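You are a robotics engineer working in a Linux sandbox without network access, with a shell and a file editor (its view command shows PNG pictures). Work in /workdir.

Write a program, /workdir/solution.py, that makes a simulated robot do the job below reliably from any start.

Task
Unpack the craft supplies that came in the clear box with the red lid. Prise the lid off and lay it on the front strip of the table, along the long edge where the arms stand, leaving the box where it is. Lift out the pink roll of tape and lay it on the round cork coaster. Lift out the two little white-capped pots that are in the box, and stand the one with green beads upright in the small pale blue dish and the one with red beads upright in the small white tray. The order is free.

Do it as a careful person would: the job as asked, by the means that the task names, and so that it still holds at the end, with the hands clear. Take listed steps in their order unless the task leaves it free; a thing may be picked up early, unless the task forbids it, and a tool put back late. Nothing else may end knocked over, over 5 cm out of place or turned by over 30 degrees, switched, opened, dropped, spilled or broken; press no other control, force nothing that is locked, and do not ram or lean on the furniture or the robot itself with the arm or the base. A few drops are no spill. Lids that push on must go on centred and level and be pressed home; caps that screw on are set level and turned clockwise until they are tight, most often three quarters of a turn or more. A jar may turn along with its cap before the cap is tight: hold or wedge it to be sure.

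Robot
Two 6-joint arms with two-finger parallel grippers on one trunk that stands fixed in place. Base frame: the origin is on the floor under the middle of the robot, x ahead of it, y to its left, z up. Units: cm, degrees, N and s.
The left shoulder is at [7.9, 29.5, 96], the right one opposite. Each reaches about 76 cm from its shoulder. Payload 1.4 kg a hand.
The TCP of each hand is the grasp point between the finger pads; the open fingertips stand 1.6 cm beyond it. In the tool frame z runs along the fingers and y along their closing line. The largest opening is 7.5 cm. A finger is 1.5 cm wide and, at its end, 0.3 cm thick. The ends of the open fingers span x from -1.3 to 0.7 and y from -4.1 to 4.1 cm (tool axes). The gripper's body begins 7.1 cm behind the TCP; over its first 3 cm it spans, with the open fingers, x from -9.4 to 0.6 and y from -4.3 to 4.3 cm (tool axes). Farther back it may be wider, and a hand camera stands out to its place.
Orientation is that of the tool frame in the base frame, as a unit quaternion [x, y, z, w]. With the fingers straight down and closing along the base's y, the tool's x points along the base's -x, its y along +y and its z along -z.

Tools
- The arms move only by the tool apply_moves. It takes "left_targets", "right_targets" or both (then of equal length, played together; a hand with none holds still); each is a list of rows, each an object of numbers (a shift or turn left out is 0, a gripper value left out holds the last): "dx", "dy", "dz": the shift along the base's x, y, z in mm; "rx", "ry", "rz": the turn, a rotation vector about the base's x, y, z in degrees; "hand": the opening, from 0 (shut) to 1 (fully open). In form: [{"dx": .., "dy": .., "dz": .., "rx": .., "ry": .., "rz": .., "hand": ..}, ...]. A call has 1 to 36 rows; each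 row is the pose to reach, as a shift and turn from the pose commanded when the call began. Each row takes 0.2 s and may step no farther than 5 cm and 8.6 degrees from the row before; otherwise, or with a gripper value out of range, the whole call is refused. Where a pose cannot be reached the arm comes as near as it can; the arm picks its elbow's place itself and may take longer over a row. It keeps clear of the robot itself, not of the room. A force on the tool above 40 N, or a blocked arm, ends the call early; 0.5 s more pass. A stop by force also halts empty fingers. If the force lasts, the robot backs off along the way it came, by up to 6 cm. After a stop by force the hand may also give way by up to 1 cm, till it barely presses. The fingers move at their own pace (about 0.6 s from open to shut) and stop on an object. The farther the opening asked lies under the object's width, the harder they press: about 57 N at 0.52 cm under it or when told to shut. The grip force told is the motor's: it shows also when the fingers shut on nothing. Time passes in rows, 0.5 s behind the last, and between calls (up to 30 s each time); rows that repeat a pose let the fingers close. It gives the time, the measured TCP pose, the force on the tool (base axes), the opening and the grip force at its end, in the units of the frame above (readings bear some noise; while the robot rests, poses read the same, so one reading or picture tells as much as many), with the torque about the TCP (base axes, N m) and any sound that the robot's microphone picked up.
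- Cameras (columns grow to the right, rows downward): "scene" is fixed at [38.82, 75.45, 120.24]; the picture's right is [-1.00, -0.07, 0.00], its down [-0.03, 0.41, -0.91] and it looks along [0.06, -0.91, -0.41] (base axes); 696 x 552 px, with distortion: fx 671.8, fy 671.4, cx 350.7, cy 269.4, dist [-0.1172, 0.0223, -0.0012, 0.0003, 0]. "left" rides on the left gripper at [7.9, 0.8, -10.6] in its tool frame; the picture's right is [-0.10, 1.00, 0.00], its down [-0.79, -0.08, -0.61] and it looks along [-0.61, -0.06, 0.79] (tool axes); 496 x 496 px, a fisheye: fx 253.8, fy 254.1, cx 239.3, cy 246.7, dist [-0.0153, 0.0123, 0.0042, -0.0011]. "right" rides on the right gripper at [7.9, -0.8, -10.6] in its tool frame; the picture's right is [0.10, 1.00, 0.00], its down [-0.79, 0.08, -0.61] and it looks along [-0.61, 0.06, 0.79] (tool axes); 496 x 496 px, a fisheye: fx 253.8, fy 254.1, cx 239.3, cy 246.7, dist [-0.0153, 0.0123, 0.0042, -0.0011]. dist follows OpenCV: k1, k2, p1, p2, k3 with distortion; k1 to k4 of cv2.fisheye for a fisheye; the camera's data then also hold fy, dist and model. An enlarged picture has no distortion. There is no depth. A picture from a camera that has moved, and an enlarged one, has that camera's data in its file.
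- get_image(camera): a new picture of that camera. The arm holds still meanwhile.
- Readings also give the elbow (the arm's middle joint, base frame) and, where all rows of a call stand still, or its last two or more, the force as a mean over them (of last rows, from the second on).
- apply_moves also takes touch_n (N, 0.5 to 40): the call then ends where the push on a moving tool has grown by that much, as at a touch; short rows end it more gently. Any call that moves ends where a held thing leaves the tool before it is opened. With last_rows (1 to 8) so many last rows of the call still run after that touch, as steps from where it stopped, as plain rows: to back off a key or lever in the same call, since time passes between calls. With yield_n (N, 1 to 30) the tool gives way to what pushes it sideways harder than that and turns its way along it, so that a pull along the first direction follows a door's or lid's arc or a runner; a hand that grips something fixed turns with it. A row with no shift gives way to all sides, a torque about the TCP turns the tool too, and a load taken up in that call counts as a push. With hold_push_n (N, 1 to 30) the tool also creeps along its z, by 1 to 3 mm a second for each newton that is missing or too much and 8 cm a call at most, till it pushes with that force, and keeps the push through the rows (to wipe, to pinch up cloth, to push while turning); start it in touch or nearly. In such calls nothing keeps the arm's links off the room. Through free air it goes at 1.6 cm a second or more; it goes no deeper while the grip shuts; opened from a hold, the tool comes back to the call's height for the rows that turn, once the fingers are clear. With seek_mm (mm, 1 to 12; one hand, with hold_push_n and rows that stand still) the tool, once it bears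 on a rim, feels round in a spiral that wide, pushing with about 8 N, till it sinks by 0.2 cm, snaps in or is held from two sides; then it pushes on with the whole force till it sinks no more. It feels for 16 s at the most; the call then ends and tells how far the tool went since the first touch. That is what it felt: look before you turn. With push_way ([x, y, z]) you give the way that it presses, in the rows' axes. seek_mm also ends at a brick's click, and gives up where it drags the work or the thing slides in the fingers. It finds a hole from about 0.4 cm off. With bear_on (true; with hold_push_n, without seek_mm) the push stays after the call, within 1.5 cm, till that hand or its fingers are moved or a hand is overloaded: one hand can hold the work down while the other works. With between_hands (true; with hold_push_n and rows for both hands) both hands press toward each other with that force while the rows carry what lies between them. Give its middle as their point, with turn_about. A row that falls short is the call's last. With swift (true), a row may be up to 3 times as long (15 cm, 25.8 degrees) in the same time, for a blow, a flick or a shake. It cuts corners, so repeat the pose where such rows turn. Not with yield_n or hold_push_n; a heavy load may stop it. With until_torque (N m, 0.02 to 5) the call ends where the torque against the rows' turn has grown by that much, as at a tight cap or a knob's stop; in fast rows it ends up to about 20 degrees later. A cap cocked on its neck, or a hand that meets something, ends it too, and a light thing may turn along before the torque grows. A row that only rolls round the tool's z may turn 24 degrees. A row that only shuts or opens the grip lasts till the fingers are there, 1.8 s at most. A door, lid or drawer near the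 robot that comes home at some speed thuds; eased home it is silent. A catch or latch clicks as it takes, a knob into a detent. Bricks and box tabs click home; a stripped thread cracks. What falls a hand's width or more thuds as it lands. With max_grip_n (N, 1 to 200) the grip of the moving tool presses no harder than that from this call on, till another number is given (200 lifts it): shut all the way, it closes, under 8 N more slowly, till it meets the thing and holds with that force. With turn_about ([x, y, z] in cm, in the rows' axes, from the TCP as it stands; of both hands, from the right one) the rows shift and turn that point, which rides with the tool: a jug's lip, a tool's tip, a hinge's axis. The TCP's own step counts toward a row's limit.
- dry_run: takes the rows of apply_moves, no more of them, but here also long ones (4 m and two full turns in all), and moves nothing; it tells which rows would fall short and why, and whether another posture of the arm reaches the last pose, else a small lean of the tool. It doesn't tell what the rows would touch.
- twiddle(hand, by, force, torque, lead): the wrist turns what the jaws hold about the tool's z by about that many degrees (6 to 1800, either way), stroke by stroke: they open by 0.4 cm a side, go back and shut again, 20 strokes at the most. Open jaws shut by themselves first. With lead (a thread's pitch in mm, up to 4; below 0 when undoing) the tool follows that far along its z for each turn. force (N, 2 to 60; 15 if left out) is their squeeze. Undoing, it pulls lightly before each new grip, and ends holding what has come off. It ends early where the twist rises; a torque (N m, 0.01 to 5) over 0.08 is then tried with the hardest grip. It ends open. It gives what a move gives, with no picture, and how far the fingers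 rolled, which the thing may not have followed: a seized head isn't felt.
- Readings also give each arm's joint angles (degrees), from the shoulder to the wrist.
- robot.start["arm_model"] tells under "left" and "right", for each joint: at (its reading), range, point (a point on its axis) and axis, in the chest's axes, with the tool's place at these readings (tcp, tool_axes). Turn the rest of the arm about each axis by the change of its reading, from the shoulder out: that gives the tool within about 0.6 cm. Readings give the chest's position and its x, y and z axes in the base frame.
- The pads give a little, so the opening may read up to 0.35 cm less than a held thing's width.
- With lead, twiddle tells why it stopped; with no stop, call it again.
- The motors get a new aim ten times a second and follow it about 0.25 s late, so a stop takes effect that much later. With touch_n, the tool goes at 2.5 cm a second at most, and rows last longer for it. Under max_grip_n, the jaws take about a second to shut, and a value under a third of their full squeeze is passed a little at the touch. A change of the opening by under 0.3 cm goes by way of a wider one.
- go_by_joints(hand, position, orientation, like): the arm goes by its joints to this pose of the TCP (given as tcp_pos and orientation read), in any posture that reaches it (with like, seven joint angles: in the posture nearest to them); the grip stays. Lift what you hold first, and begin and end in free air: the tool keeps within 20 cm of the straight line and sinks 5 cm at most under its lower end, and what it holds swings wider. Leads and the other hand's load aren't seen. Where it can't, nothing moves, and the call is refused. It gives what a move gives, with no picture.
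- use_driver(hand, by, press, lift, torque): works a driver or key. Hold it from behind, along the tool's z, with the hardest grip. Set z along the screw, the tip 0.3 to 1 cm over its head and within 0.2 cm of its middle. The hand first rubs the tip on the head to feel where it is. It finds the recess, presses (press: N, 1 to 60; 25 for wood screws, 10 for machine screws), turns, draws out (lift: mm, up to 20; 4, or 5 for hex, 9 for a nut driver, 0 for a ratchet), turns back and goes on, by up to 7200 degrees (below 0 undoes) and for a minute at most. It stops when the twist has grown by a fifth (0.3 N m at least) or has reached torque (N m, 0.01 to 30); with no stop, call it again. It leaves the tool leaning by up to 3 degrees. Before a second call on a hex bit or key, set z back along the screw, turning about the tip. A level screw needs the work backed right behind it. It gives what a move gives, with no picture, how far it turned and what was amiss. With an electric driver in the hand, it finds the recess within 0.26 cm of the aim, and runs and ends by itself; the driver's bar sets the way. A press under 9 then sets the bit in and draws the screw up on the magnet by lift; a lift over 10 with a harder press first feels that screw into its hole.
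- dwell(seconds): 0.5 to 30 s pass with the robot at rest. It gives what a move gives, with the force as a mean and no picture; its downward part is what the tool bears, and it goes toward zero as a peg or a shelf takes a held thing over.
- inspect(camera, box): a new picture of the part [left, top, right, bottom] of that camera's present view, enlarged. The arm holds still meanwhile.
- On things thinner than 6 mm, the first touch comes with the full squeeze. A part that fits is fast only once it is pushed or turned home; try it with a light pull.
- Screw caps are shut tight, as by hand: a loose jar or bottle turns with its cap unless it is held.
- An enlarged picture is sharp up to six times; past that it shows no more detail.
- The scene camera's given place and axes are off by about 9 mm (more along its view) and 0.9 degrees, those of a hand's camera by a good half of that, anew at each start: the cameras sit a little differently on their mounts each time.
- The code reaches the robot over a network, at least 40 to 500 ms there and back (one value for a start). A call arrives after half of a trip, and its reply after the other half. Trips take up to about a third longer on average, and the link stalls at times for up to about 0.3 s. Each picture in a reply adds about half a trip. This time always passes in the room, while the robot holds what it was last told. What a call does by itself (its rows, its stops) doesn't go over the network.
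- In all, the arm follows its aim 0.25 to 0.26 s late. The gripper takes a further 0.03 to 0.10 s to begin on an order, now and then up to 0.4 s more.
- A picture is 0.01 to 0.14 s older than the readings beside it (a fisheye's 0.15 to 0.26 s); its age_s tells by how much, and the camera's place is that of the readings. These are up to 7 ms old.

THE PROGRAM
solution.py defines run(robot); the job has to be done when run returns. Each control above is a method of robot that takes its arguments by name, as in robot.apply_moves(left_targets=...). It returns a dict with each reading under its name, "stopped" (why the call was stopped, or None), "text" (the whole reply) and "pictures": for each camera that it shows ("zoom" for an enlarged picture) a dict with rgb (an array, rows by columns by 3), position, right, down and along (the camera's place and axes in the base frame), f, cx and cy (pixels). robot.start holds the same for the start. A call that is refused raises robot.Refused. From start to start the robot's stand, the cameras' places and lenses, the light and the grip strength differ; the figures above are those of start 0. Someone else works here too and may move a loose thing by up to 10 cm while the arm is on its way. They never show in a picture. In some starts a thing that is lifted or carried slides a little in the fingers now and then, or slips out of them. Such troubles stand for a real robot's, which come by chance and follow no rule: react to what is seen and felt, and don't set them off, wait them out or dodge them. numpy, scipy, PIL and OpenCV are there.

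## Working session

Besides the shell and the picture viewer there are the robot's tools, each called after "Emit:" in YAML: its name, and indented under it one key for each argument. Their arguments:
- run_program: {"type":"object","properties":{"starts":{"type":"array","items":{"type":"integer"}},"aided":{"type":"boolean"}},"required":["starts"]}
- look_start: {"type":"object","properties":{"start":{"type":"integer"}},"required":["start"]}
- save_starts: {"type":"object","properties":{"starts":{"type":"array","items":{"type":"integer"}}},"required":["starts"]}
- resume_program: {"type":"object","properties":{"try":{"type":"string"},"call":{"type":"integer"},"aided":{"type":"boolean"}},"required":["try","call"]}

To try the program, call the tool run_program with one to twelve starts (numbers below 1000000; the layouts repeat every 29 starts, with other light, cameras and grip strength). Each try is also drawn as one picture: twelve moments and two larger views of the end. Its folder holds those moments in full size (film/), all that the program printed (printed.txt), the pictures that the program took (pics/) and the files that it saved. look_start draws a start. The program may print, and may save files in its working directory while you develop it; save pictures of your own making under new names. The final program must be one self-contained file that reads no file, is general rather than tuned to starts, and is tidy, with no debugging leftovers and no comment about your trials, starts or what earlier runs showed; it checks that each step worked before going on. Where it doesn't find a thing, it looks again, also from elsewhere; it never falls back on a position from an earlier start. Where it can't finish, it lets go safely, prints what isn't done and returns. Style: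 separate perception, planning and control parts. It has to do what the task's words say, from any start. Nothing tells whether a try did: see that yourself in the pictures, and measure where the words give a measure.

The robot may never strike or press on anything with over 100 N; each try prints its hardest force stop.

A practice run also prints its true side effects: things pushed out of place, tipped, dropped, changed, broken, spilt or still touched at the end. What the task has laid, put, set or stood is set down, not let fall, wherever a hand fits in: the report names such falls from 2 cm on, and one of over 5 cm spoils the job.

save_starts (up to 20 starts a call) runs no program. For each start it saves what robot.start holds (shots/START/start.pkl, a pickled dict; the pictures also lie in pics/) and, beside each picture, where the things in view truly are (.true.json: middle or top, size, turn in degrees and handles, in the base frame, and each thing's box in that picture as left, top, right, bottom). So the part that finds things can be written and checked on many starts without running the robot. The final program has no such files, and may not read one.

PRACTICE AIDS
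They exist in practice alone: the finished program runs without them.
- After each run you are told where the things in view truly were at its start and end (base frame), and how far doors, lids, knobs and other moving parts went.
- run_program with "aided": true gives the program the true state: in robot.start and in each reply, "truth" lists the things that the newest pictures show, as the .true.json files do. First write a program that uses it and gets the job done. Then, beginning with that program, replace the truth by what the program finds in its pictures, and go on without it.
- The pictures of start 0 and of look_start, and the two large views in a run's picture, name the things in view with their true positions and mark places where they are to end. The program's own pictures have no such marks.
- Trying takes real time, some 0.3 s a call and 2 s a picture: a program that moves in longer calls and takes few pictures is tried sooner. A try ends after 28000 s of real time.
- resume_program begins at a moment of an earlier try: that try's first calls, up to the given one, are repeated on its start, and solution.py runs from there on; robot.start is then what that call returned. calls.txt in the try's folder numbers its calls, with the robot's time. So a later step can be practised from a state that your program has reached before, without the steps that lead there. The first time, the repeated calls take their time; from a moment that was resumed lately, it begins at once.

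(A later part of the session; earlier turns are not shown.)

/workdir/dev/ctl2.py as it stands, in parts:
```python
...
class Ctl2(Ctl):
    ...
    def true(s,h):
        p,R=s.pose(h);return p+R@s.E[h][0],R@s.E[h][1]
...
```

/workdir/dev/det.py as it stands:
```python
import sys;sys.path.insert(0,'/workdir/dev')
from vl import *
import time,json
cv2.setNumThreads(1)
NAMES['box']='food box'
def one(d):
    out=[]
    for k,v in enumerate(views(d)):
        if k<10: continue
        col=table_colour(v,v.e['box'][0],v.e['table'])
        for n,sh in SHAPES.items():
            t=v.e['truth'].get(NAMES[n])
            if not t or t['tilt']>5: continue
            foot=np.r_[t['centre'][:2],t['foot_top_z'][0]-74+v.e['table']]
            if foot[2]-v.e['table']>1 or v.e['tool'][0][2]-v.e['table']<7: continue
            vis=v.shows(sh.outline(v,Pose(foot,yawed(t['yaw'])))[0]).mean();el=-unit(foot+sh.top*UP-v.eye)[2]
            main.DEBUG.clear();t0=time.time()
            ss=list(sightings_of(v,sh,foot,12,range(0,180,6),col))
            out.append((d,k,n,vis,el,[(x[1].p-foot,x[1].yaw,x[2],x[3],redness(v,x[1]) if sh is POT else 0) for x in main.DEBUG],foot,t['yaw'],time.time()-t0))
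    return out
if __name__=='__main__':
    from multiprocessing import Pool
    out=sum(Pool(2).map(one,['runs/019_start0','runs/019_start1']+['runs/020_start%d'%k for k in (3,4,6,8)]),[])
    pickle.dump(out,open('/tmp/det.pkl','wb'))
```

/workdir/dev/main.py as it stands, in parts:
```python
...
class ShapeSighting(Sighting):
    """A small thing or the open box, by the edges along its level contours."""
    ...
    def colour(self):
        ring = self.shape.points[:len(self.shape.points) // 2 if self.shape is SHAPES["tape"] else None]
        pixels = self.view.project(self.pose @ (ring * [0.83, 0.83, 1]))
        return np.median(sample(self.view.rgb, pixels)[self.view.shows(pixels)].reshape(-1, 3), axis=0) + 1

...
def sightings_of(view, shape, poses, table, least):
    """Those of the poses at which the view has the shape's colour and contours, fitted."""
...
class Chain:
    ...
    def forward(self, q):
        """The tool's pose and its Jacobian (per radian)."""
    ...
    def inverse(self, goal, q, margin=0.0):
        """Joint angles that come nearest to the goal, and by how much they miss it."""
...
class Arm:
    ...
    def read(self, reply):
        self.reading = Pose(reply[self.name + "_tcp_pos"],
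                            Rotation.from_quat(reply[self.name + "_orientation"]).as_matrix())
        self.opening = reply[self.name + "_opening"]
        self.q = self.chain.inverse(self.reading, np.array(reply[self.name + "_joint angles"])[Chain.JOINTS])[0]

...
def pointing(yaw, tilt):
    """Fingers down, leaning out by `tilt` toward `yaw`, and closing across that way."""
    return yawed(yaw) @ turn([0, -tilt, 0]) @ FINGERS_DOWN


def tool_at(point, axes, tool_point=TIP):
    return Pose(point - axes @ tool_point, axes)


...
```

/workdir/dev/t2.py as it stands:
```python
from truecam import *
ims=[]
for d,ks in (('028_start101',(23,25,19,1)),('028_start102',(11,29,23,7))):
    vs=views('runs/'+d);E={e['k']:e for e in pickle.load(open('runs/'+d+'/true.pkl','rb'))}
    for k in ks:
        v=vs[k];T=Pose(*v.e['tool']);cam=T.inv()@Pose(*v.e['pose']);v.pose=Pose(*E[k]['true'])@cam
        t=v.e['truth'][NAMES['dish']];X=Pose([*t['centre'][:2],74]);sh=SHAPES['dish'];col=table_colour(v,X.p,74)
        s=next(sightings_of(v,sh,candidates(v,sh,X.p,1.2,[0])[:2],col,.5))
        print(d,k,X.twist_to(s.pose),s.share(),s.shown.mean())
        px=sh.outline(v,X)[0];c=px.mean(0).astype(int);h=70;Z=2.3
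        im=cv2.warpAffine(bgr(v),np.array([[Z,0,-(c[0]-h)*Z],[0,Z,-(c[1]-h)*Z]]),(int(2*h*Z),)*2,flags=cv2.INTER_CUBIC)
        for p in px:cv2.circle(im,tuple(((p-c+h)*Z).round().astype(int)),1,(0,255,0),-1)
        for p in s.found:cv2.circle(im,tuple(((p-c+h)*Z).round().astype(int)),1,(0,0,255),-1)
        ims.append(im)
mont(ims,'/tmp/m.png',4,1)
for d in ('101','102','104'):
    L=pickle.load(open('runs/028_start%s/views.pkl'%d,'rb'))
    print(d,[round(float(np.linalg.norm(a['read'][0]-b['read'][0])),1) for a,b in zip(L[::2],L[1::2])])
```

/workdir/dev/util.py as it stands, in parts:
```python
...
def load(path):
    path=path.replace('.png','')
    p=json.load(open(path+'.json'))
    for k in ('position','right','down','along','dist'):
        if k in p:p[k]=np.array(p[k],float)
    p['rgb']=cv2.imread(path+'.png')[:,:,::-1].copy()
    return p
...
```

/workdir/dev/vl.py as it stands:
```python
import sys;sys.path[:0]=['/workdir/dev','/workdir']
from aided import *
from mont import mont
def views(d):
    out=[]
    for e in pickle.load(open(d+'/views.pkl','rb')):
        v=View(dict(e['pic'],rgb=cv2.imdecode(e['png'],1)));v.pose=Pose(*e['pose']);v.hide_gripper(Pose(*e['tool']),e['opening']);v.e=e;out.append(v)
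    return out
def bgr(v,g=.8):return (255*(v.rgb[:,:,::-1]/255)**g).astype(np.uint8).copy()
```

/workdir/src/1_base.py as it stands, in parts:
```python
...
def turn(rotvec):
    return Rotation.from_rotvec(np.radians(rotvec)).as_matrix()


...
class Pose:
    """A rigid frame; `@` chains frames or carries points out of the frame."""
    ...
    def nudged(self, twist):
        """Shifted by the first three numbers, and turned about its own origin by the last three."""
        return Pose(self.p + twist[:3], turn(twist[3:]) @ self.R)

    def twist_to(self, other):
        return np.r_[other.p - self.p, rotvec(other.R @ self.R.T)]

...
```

View /tmp/m.png

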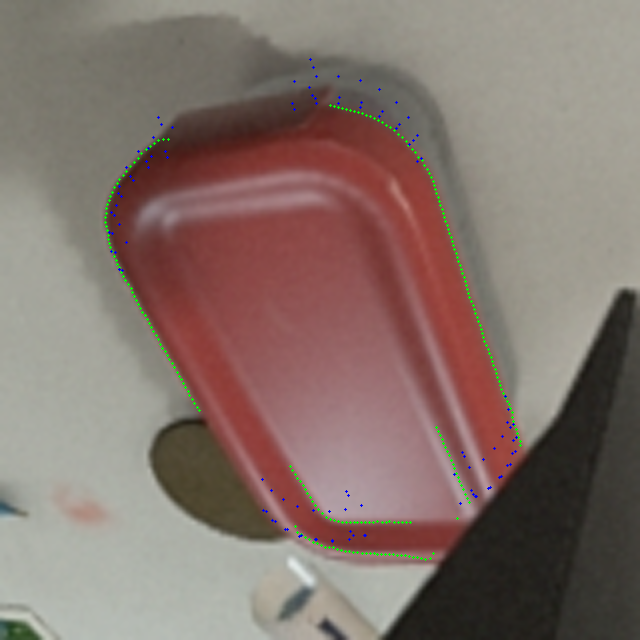

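```bash
cd /workdir && sed -i 's/candidates(v,sh,X.p,1.2,\[0\])\[:2\],col,.5))/[X],col,.1))/' dev/t2.py && python dev/t2.py
```

```text
028_start101 23 [ 0.16 -0.07 -0.07  0.44  4.01 -0.  ] 0.65625 1.0
028_start101 25 [-0.16 -0.06 -0.12  1.35 -0.39  0.  ] 0.65625 1.0
028_start101 19 [ 0.12 -0.08 -0.13 -0.72  2.28  0.  ] 0.6875 1.0
028_start101 1 [-0.02 -0.02 -0.02  0.15  1.01  0.  ] 0.640625 1.0Traceback (most recent call last):
  File "/workdir/dev/t2.py", line 8, in <module>
    s=next(sightings_of(v,sh,[X],col,.1))
StopIteration
```

View /tmp/m.png

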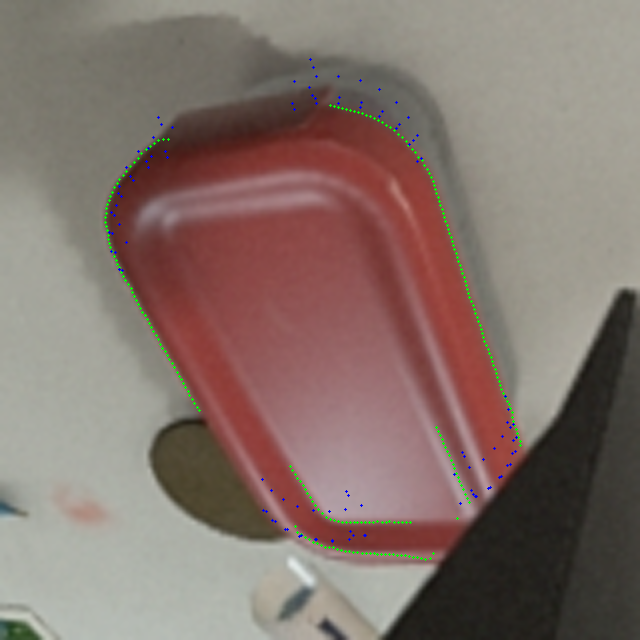

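```bash
cd /workdir && python - <<'EOF'
s=open('dev/t2.py').read()
s=s.replace("        s=next(sightings_of(v,sh,[X],col,.1))\n","""        tint=np.log(ShapeSighting(v,X,sh).colour()/col);print(tint[[0,2]]-tint[1],tint,col);sh=copy(sh);sh.tint=np.array([[-9,-9],[9,9]])
        s=next(sightings_of(v,sh,[X],col,.1))\n""")
open('dev/t2.py','w').write(s)
EOF
python dev/t2.py && echo ok
```

```text
[-0.05  0.04] [-0.27 -0.22 -0.18] [155.48 142.88 129.53]
028_start101 23 [ 0.16 -0.07 -0.07  0.44  4.01 -0.  ] 0.65625 1.0
[-0.06  0.03] [-0.24 -0.19 -0.15] [171.16 158.06 144.7 ]
028_start101 25 [-0.16 -0.06 -0.12  1.35 -0.39  0.  ] 0.65625 1.0
[-0.06  0.03] [-0.19 -0.14 -0.1 ] [168.45 156.07 143.  ]
028_start101 19 [ 0.12 -0.08 -0.13 -0.72  2.28  0.  ] 0.6875 1.0
[-0.05  0.04] [-0.23 -0.17 -0.14] [165.62 152.24 138.91]
028_start101 1 [-0.02 -0.02 -0.02  0.15  1.01  0.  ] 0.640625 1.0
[0.01 0.06] [-0.27 -0.27 -0.21] [173.08 158.19 137.91]
028_start102 11 [-0.44  0.05  0.08 -0.66  2.05  0.  ] 0.609375 1.0
[0.05 0.05] [-0.33 -0.38 -0.32] [139.25 126.39 109.56]
028_start102 29 [-0.77 -0.05  0.35  0.71  0.04  0.  ] 0.515625 1.0
[-0.08  0.06] [-0.29 -0.21 -0.14] [153.31 139.78 121.88]
028_start102 23 [-0.36 -0.03  0.14  0.72 -0.61 -0.  ] 0.75 1.0
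[-0.02  0.04] [-0.12 -0.09 -0.05] [162.09 149.47 131.94]
028_start102 7 [ 0.03 -0.03 -0.07  0.16  1.18  0.  ] 0.765625 1.0
101 [0.6, 0.1, 0.1, 0.0, 0.0, 0.0, 0.0, 0.0, 0.0, 0.2, 0.1, 0.1, 0.0, 0.1, 0.0, 0.8]
102 [0.1, 0.0, 0.0, 0.1, 0.0, 0.2, 0.2, 0.0, 0.0, 0.1, 0.0, 0.0, 0.0, 0.2, 0.3, 0.1]
104 [0.0, 0.2, 0.0, 0.0, 0.3, 0.0, 0.0, 0.0, 0.0, 0.0, 0.1, 0.0, 0.0, 0.0, 0.0, 0.0]
ok
```

View /tmp/m.png

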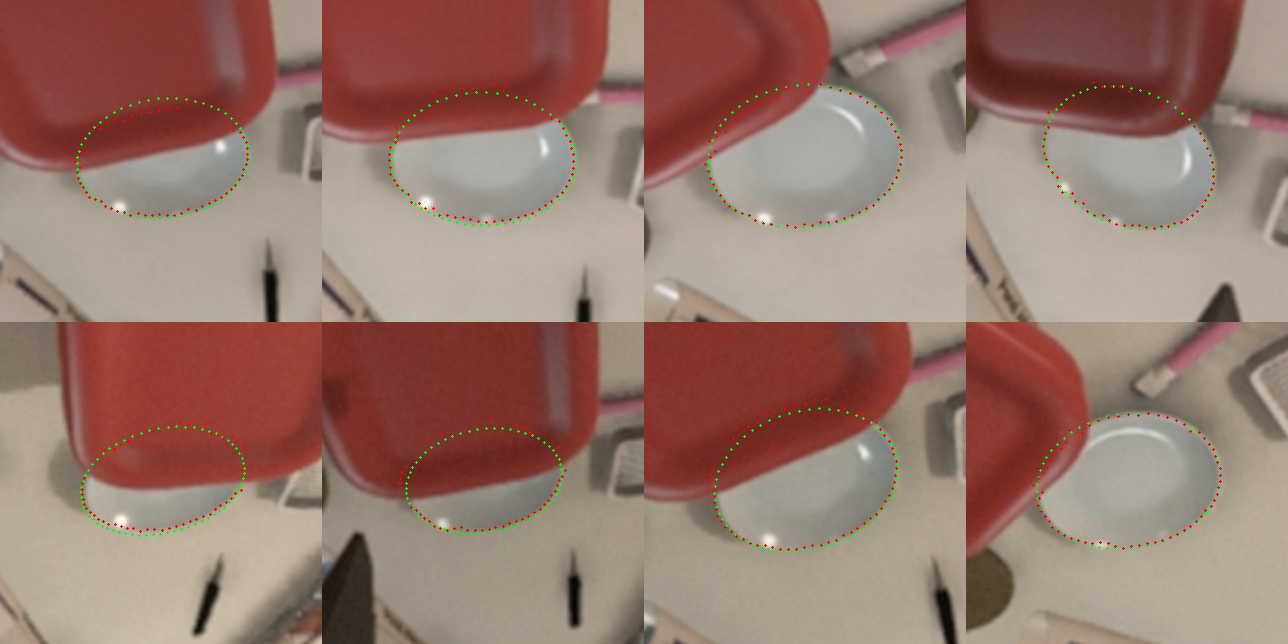

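```bash
cd /workdir && python dev/truecam.py runs/026_start10* runs/024_start* runs/023_start*; cat > dev/fitmodel.py <<'EOF'
from det import *
import glob
st=pickle.load(open('/workdir/shots/0/start.pkl','rb'));A={n:Arm(n,st) for n in('left','right')}
def data(d,n):
    out=[]
    for e in pickle.load(open(d+'/true.pkl','rb')):
        if e['arm']==n and max(e['how'].values())<16 and np.sqrt(np.diag(e['cov'])[3:].max())<1.3 and ('028' not in d or e['k']%2) and not('026_start101' in d and e['k']>3):
            r=Pose(*e['read']);out.append((A[n].chain.inverse(r,A[n].chain.rest)[0],r,Pose(*e['true']),e))
    return out
def miss(ch,D,x):
    return np.array([ch.forward(q+x)[0].twist_to(t) for q,r,t,e in D])
if __name__=='__main__':
  X=[];P=[]
  for d in sorted(glob.glob('runs/*/true.pkl')):
    d=d[:-9]
    for n in A:
        D=data(d,n);ch=A[n].chain
        if len(D)<5:continue
        w=np.array([.25]*3+[.5]*3)
        x=least_squares(lambda x:np.r_[(miss(ch,D,x)/w).ravel(),x/2.5],np.zeros(6),loss='soft_l1').x
        m=miss(ch,D,x);q0=ch.inverse(tool_at(np.array([40,15*A[n].side,85.]),pointing(0,0)),ch.rest)[0]
        p=ch.forward(q0+x)[0].p-ch.forward(q0)[0].p;X.append(x);P.append(p)
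        print(d[5:],n[0],len(D),'res',np.sqrt((m**2).mean(0)).round(1),'max',abs(m).max(0).round(1),'dq',x.round(1),'p',p.round(1))
  print(np.sqrt((np.array(X)**2).mean(0)),np.sqrt((np.array(P)**2).mean(0)))
EOF
python dev/fitmodel.py
```

```text
023_start5 l 15 res [0.3 0.5 0.5 0.8 0.6 0.3] max [0.5 1.3 1.1 2.6 1.2 0.6] dq [ 0.7 -2.1  3.1 -2.8  1.  -0.4] p [-0.2 -0.  -0. ]
023_start5 r 11 res [0.2 0.3 0.2 0.4 0.6 0.2] max [0.3 0.6 0.4 0.9 1.3 0.5] dq [-0.1 -1.1  1.8 -1.4 -0.7  0.6] p [-0.2  0.1 -0. ]
023_start9 l 9 res [0.2 0.4 0.2 1.2 0.3 0.5] max [0.3 1.1 0.4 2.3 0.6 1.2] dq [ 0.7 -0.5  0.9 -0.6  2.7  3.2] p [-0.   0.1 -0.1]
023_start9 r 16 res [0.1 0.2 0.2 0.5 0.6 0.2] max [0.3 0.3 0.7 1.  1.9 0.4] dq [-0.6  1.  -1.6  2.4 -0.7 -1.5] p [-0.2 -0.4  0.1]
024_start10 l 19 res [0.2 0.3 0.3 0.7 0.4 0.5] max [0.7 0.8 0.8 2.1 0.8 1.1] dq [ 0.8  0.5 -0.9  1.3  3.1 -0.7] p [-0.   0.4  0.1]
024_start10 r 6 res [0.1 0.2 0.1 0.3 0.3 0.2] max [0.1 0.4 0.1 0.4 0.4 0.4] dq [-0.3 -0.2  0.4  0.1  0.5  1. ] p [-0.  -0.3 -0. ]
024_start11 l 17 res [0.2 0.3 0.4 0.6 0.6 0.5] max [0.4 0.6 0.7 1.4 1.1 0.8] dq [-0.6  2.1 -2.7  3.7  0.7 -1.2] p [-0.2  0.8 -0.1]
024_start11 r 6 res [0.2 0.3 0.2 0.5 0.5 0.5] max [0.3 0.6 0.5 1.1 0.9 0.9] dq [-0.   0.9 -1.2  2.2  1.4 -0.3] p [-0.2 -0.6  0. ]
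024_start12 l 21 res [0.3 0.2 0.4 0.8 0.6 0.5] max [0.6 0.6 1.2 2.1 1.3 1. ] dq [-0.2  1.  -1.5  2.4  1.   0.4] p [-0.1  0.5  0.1]
024_start13 l 11 res [0.2 0.5 0.2 0.9 0.6 0.4] max [0.5 1.1 0.3 2.1 1.  0.9] dq [-1.  -0.7  1.4  0.  -1.2  2.3] p [-0.5  0.3 -0.1]
024_start13 r 11 res [0.1 0.2 0.2 0.5 0.4 0.3] max [0.2 0.4 0.5 0.8 0.8 0.7] dq [ 0.5 -1.2  1.5 -1.7  0.8 -1. ] p [0.  0.  0.1]
024_start15 l 5 res [0.2 0.3 0.3 1.  0.6 0.5] max [0.3 0.5 0.4 1.9 0.9 0.8] dq [ 0.5  1.9 -3.2  4.2  3.2 -2.9] p [-0.1  0.9  0.2]
024_start15 r 15 res [0.1 0.2 0.3 0.5 0.7 0.2] max [0.2 0.4 0.8 1.  1.6 0.5] dq [-1.4  1.1 -1.6  2.6 -2.6 -3.4] p [-0.3 -0.5  0.2]
024_start18 l 16 res [0.1 0.2 0.3 0.7 0.5 0.4] max [0.3 0.6 0.7 1.9 1.  0.8] dq [-0.1  0.1 -0.3  0.9  0.6  1. ] p [-0.1  0.2  0.1]
026_start102 l 13 res [0.4 0.3 0.6 0.8 0.8 0.5] max [0.8 0.6 1.2 2.  1.5 1.3] dq [ 0.6  2.8 -3.9  4.7  3.1 -3.2] p [-0.1  0.9 -0.1]
026_start102 r 37 res [0.2 0.2 0.1 0.4 0.5 0.3] max [0.4 0.7 0.2 0.9 1.2 0.7] dq [-1.4  0.3 -0.4  1.6 -2.8 -3.5] p [-0.4 -0.5  0.1]
026_start104 l 12 res [0.5 0.6 0.8 1.3 1.1 0.5] max [0.8 1.7 2.  3.7 3.  1.1] dq [ 0.7 -4.   6.3 -6.1 -0.3 -0.1] p [-0.4 -0.4 -0.2]
026_start104 r 10 res [0.1 0.2 0.2 0.4 0.6 0.4] max [0.3 0.4 0.4 0.7 1.4 0.7] dq [-0.4  0.7 -0.9  1.7  0.2 -1.9] p [-0.2 -0.6 -0. ]
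028_start101 l 13 res [0.6 0.5 0.4 0.3 0.3 0.2] max [1.4 0.9 0.8 0.6 0.7 0.5] dq [ 0.7 -5.   7.9 -6.6 -0.7  1.9] p [-1.  -0.5 -0.2]
028_start102 l 11 res [0.2 0.2 0.1 0.3 0.6 0.2] max [0.3 0.6 0.2 0.8 1.4 0.4] dq [ 0.6  2.  -2.9  3.7  3.5 -3.3] p [-0.1  0.9  0. ]
028_start104 l 14 res [0.5 0.4 0.3 0.6 0.6 0.4] max [1.4 0.8 0.6 1.3 1.9 1.1] dq [ 0.8 -3.8  5.6 -5.3 -0.3 -0.2] p [-0.4 -0.5 -0. ]
[0.7  2.04 3.1  3.23 1.85 2.01] [0.32 0.52 0.11]
```

```bash
cd /workdir && cat > dev/t2.py <<'EOF'
from fitmodel import *
def grav(ch,q):
    T,J=ch.forward(q);J=J.copy()
    # torque of a 1 kg point 12 cm behind the TCP
    r=T.R@[0,0,-12];return J.T@np.r_[[0,0,-1],np.cross(r,[0,0,-1])]/50
M={'dq':(6,lambda ch,q,x:ch.forward(q+x[:6])[0]),
'dq+tool':(12,lambda ch,q,x:ch.forward(q+x[:6])[0]@Pose(x[6:9],turn(x[9:12]))),
'dq+toolp':(9,lambda ch,q,x:ch.forward(q+x[:6])[0]@Pose(x[6:9])),
'dq+basep':(9,lambda ch,q,x:Pose(x[6:9])@ch.forward(q+x[:6])[0]),
'basetwist':(6,lambda ch,q,x:ch.forward(q)[0].nudged(x)),
'tool':(6,lambda ch,q,x:ch.forward(q)[0]@Pose(x[:3],turn(x[3:]))),
'dq+grav':(10,lambda ch,q,x:ch.forward(q+x[:6]+np.r_[0,x[6:10],0]*grav(ch,q))[0]),
}
for d,n in (('028_start101','left'),('028_start102','left'),('028_start104','left'),('026_start102','right'),('023_start5','left')):
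    D=data('runs/'+d,n);ch=A[n].chain
    for name,(k,f) in M.items():
        ms=lambda x:np.array([f(ch,q,x).twist_to(t) for q,r,t,e in D])
        x=least_squares(lambda x:np.r_[(ms(x)/np.array([.15]*3+[.35]*3)).ravel(),x/3],np.zeros(k),loss='soft_l1').x
        print(d,n[0],'%9s'%name,np.sqrt((ms(x)**2).mean(0)).round(2),x.round(1))
EOF
python dev/t2.py; grep -h mount runs/028*/notes.txt
```

```text
028_start101 l        dq [0.61 0.48 0.4  0.35 0.29 0.23] [ 0.7 -5.   7.9 -6.7 -0.7  1.9]
028_start101 l   dq+tool [0.19 0.33 0.36 0.4  0.24 0.21] [ 0.4 -2.6  1.4 -1.8 -1.   0.9  1.4  0.1  0.3  0.1 -0.8 -0.9]
028_start101 l  dq+toolp [0.23 0.35 0.38 0.34 0.25 0.23] [ 0.5 -3.3  2.2 -2.8 -0.7  1.8  1.5  0.3  0.4]
028_start101 l  dq+basep [0.11 0.13 0.06 0.3  0.32 0.22] [-0.5  1.  -2.8 -2.3 -1.3  0.9 -2.7  0.4 -0.2]
028_start101 l basetwist [0.13 0.3  0.25 0.35 0.4  0.36] [-1.  -0.6  0.7 -3.3 -2.9  0.7]
028_start101 l      tool [0.32 0.29 0.35 1.2  1.16 0.25] [ 0.4 -0.7 -1.1  2.1 -2.8 -1.9]
028_start101 l   dq+grav [0.53 0.48 0.12 0.36 0.34 0.23] [  0.8 -10.9  10.8  -6.7  -0.6   1.9   6.2  -4.9  -1.2  -0.6]
028_start102 l        dq [0.15 0.23 0.11 0.29 0.65 0.24] [ 0.6  2.1 -3.1  3.8  3.4 -3.4]
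028_start102 l   dq+tool [0.14 0.24 0.13 0.22 0.59 0.25] [ 0.9  2.4 -2.2  3.   3.6 -1.5 -0.4  0.4 -0.5  0.2 -0.3  1.5]
028_start102 l  dq+toolp [0.15 0.23 0.13 0.27 0.64 0.25] [ 0.9  2.2 -2.   2.7  3.5 -3.1 -0.4  0.3 -0.4]
028_start102 l  dq+basep [0.2  0.17 0.08 0.25 0.63 0.25] [ 1.2  0.7 -1.   3.3  3.6 -2.8  0.8  0.1 -0.1]
028_start102 l basetwist [0.31 0.17 0.25 0.37 0.53 0.55] [ 0.   0.9 -0.4  5.6  0.1 -2.2]
028_start102 l      tool [0.31 0.18 0.22 0.79 2.02 0.29] [ 0.4  0.8  0.2 -3.7  1.5  4.5]
028_start102 l   dq+grav [0.15 0.23 0.09 0.28 0.62 0.24] [ 0.6  2.9 -3.7  3.8  3.4 -3.4 -0.8  1.2  0.5  2.1]
028_start104 l        dq [0.47 0.43 0.32 0.57 0.62 0.4 ] [ 0.8 -3.8  5.7 -5.4 -0.4 -0.2]
028_start104 l   dq+tool [0.23 0.35 0.24 0.64 0.57 0.39] [ 0.8 -1.4  1.9 -3.4 -0.6 -0.1  0.6  0.4 -0.5 -0.  -0.8  0.1]
028_start104 l  dq+toolp [0.24 0.39 0.25 0.59 0.56 0.4 ] [ 1.  -1.9  2.5 -4.2 -0.3 -0.1  0.7  0.5 -0.4]
028_start104 l  dq+basep [0.26 0.12 0.14 0.53 0.65 0.42] [-0.3  0.4 -0.5 -3.8 -0.8 -1.2 -2.   0.3  0.2]
028_start104 l basetwist [0.33 0.24 0.23 0.47 0.6  0.41] [-0.6 -0.5  0.6 -2.1 -3.  -1.1]
028_start104 l      tool [0.45 0.24 0.28 1.27 0.98 0.38] [ 0.2 -0.5 -0.8  2.  -2.8  0.3]
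028_start104 l   dq+grav [0.45 0.41 0.16 0.64 0.67 0.4 ] [ 0.8 -7.4  6.8 -5.5 -0.3 -0.3  4.  -1.6 -1.  -0.2]
026_start102 r        dq [0.17 0.23 0.11 0.36 0.47 0.25] [-1.4  0.3 -0.4  1.6 -2.8 -3.5]
026_start102 r   dq+tool [0.17 0.19 0.13 0.36 0.44 0.27] [-1.5  0.5 -0.1  1.3 -2.6 -1.8 -0.1 -0.  -0.2 -0.3 -0.1 -1.8]
026_start102 r  dq+toolp [0.18 0.19 0.12 0.36 0.49 0.25] [-1.5  0.5  0.   1.  -2.8 -3.6 -0.1  0.1 -0.3]
026_start102 r  dq+basep [0.14 0.21 0.1  0.38 0.4  0.26] [-0.8 -0.6  0.   2.1 -2.6 -2.9  0.6 -0.2 -0.4]
026_start102 r basetwist [0.25 0.26 0.22 0.9  0.78 0.63] [-0.1 -0.7 -0.2  0.6  2.1  2.8]
026_start102 r      tool [0.31 0.39 0.27 1.22 0.68 0.48] [ 0.4 -0.6  0.  -2.1  1.7 -2.2]
026_start102 r   dq+grav [0.13 0.23 0.09 0.35 0.56 0.25] [-1.4  0.6 -1.6  1.5 -2.8 -3.5 -0.4  2.3  1.4 -0.9]
023_start5 l        dq [0.27 0.5  0.49 0.79 0.58 0.33] [ 0.7 -2.1  3.2 -2.8  1.  -0.3]
023_start5 l   dq+tool [0.18 0.22 0.3  0.72 0.41 0.69] [-0.2 -0.4  1.8 -2.5  0.3 -0.5  0.4 -0.4 -0.8 -0.4 -1.   0.6]
023_start5 l  dq+toolp [0.23 0.26 0.34 0.78 0.51 0.45] [ 0.  -0.8  2.6 -3.5  0.9 -0.9  0.5 -0.4 -0.8]
023_start5 l  dq+basep [0.27 0.28 0.32 0.81 0.48 0.35] [ 0.5  1.2 -1.1 -2.1  0.9 -0.5 -1.2  0.5  0.7]
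023_start5 l basetwist [0.18 0.39 0.29 0.75 0.48 0.25] [-0.4 -0.1  0.2  0.1 -2.3 -0.7]
023_start5 l      tool [0.2  0.28 0.26 0.8  0.7  0.97] [ 0.3 -0.2 -0.3 -0.4 -2.1  0.9]
023_start5 l   dq+grav [0.19 0.53 0.35 0.79 0.58 0.34] [ 0.8 -3.9  2.1 -2.8  1.  -0.2  2.2  2.5 -0.9  2.5]
  0s v-1 mount [ 0.46  0.29 -0.2 ] 0.12
  0s v-1 mount [-0.4   0.    0.46] 0.14
  0s v-1 mount [ 0.4  -0.36  0.11] 0.13
  0s v-1 mount [-0.08 -0.66 -0.58] 0.19
  0s v-1 mount [0.81 0.23 0.45] 0.12
  0s v-1 mount [ 0.04 -0.18 -0.55] 0.16
```

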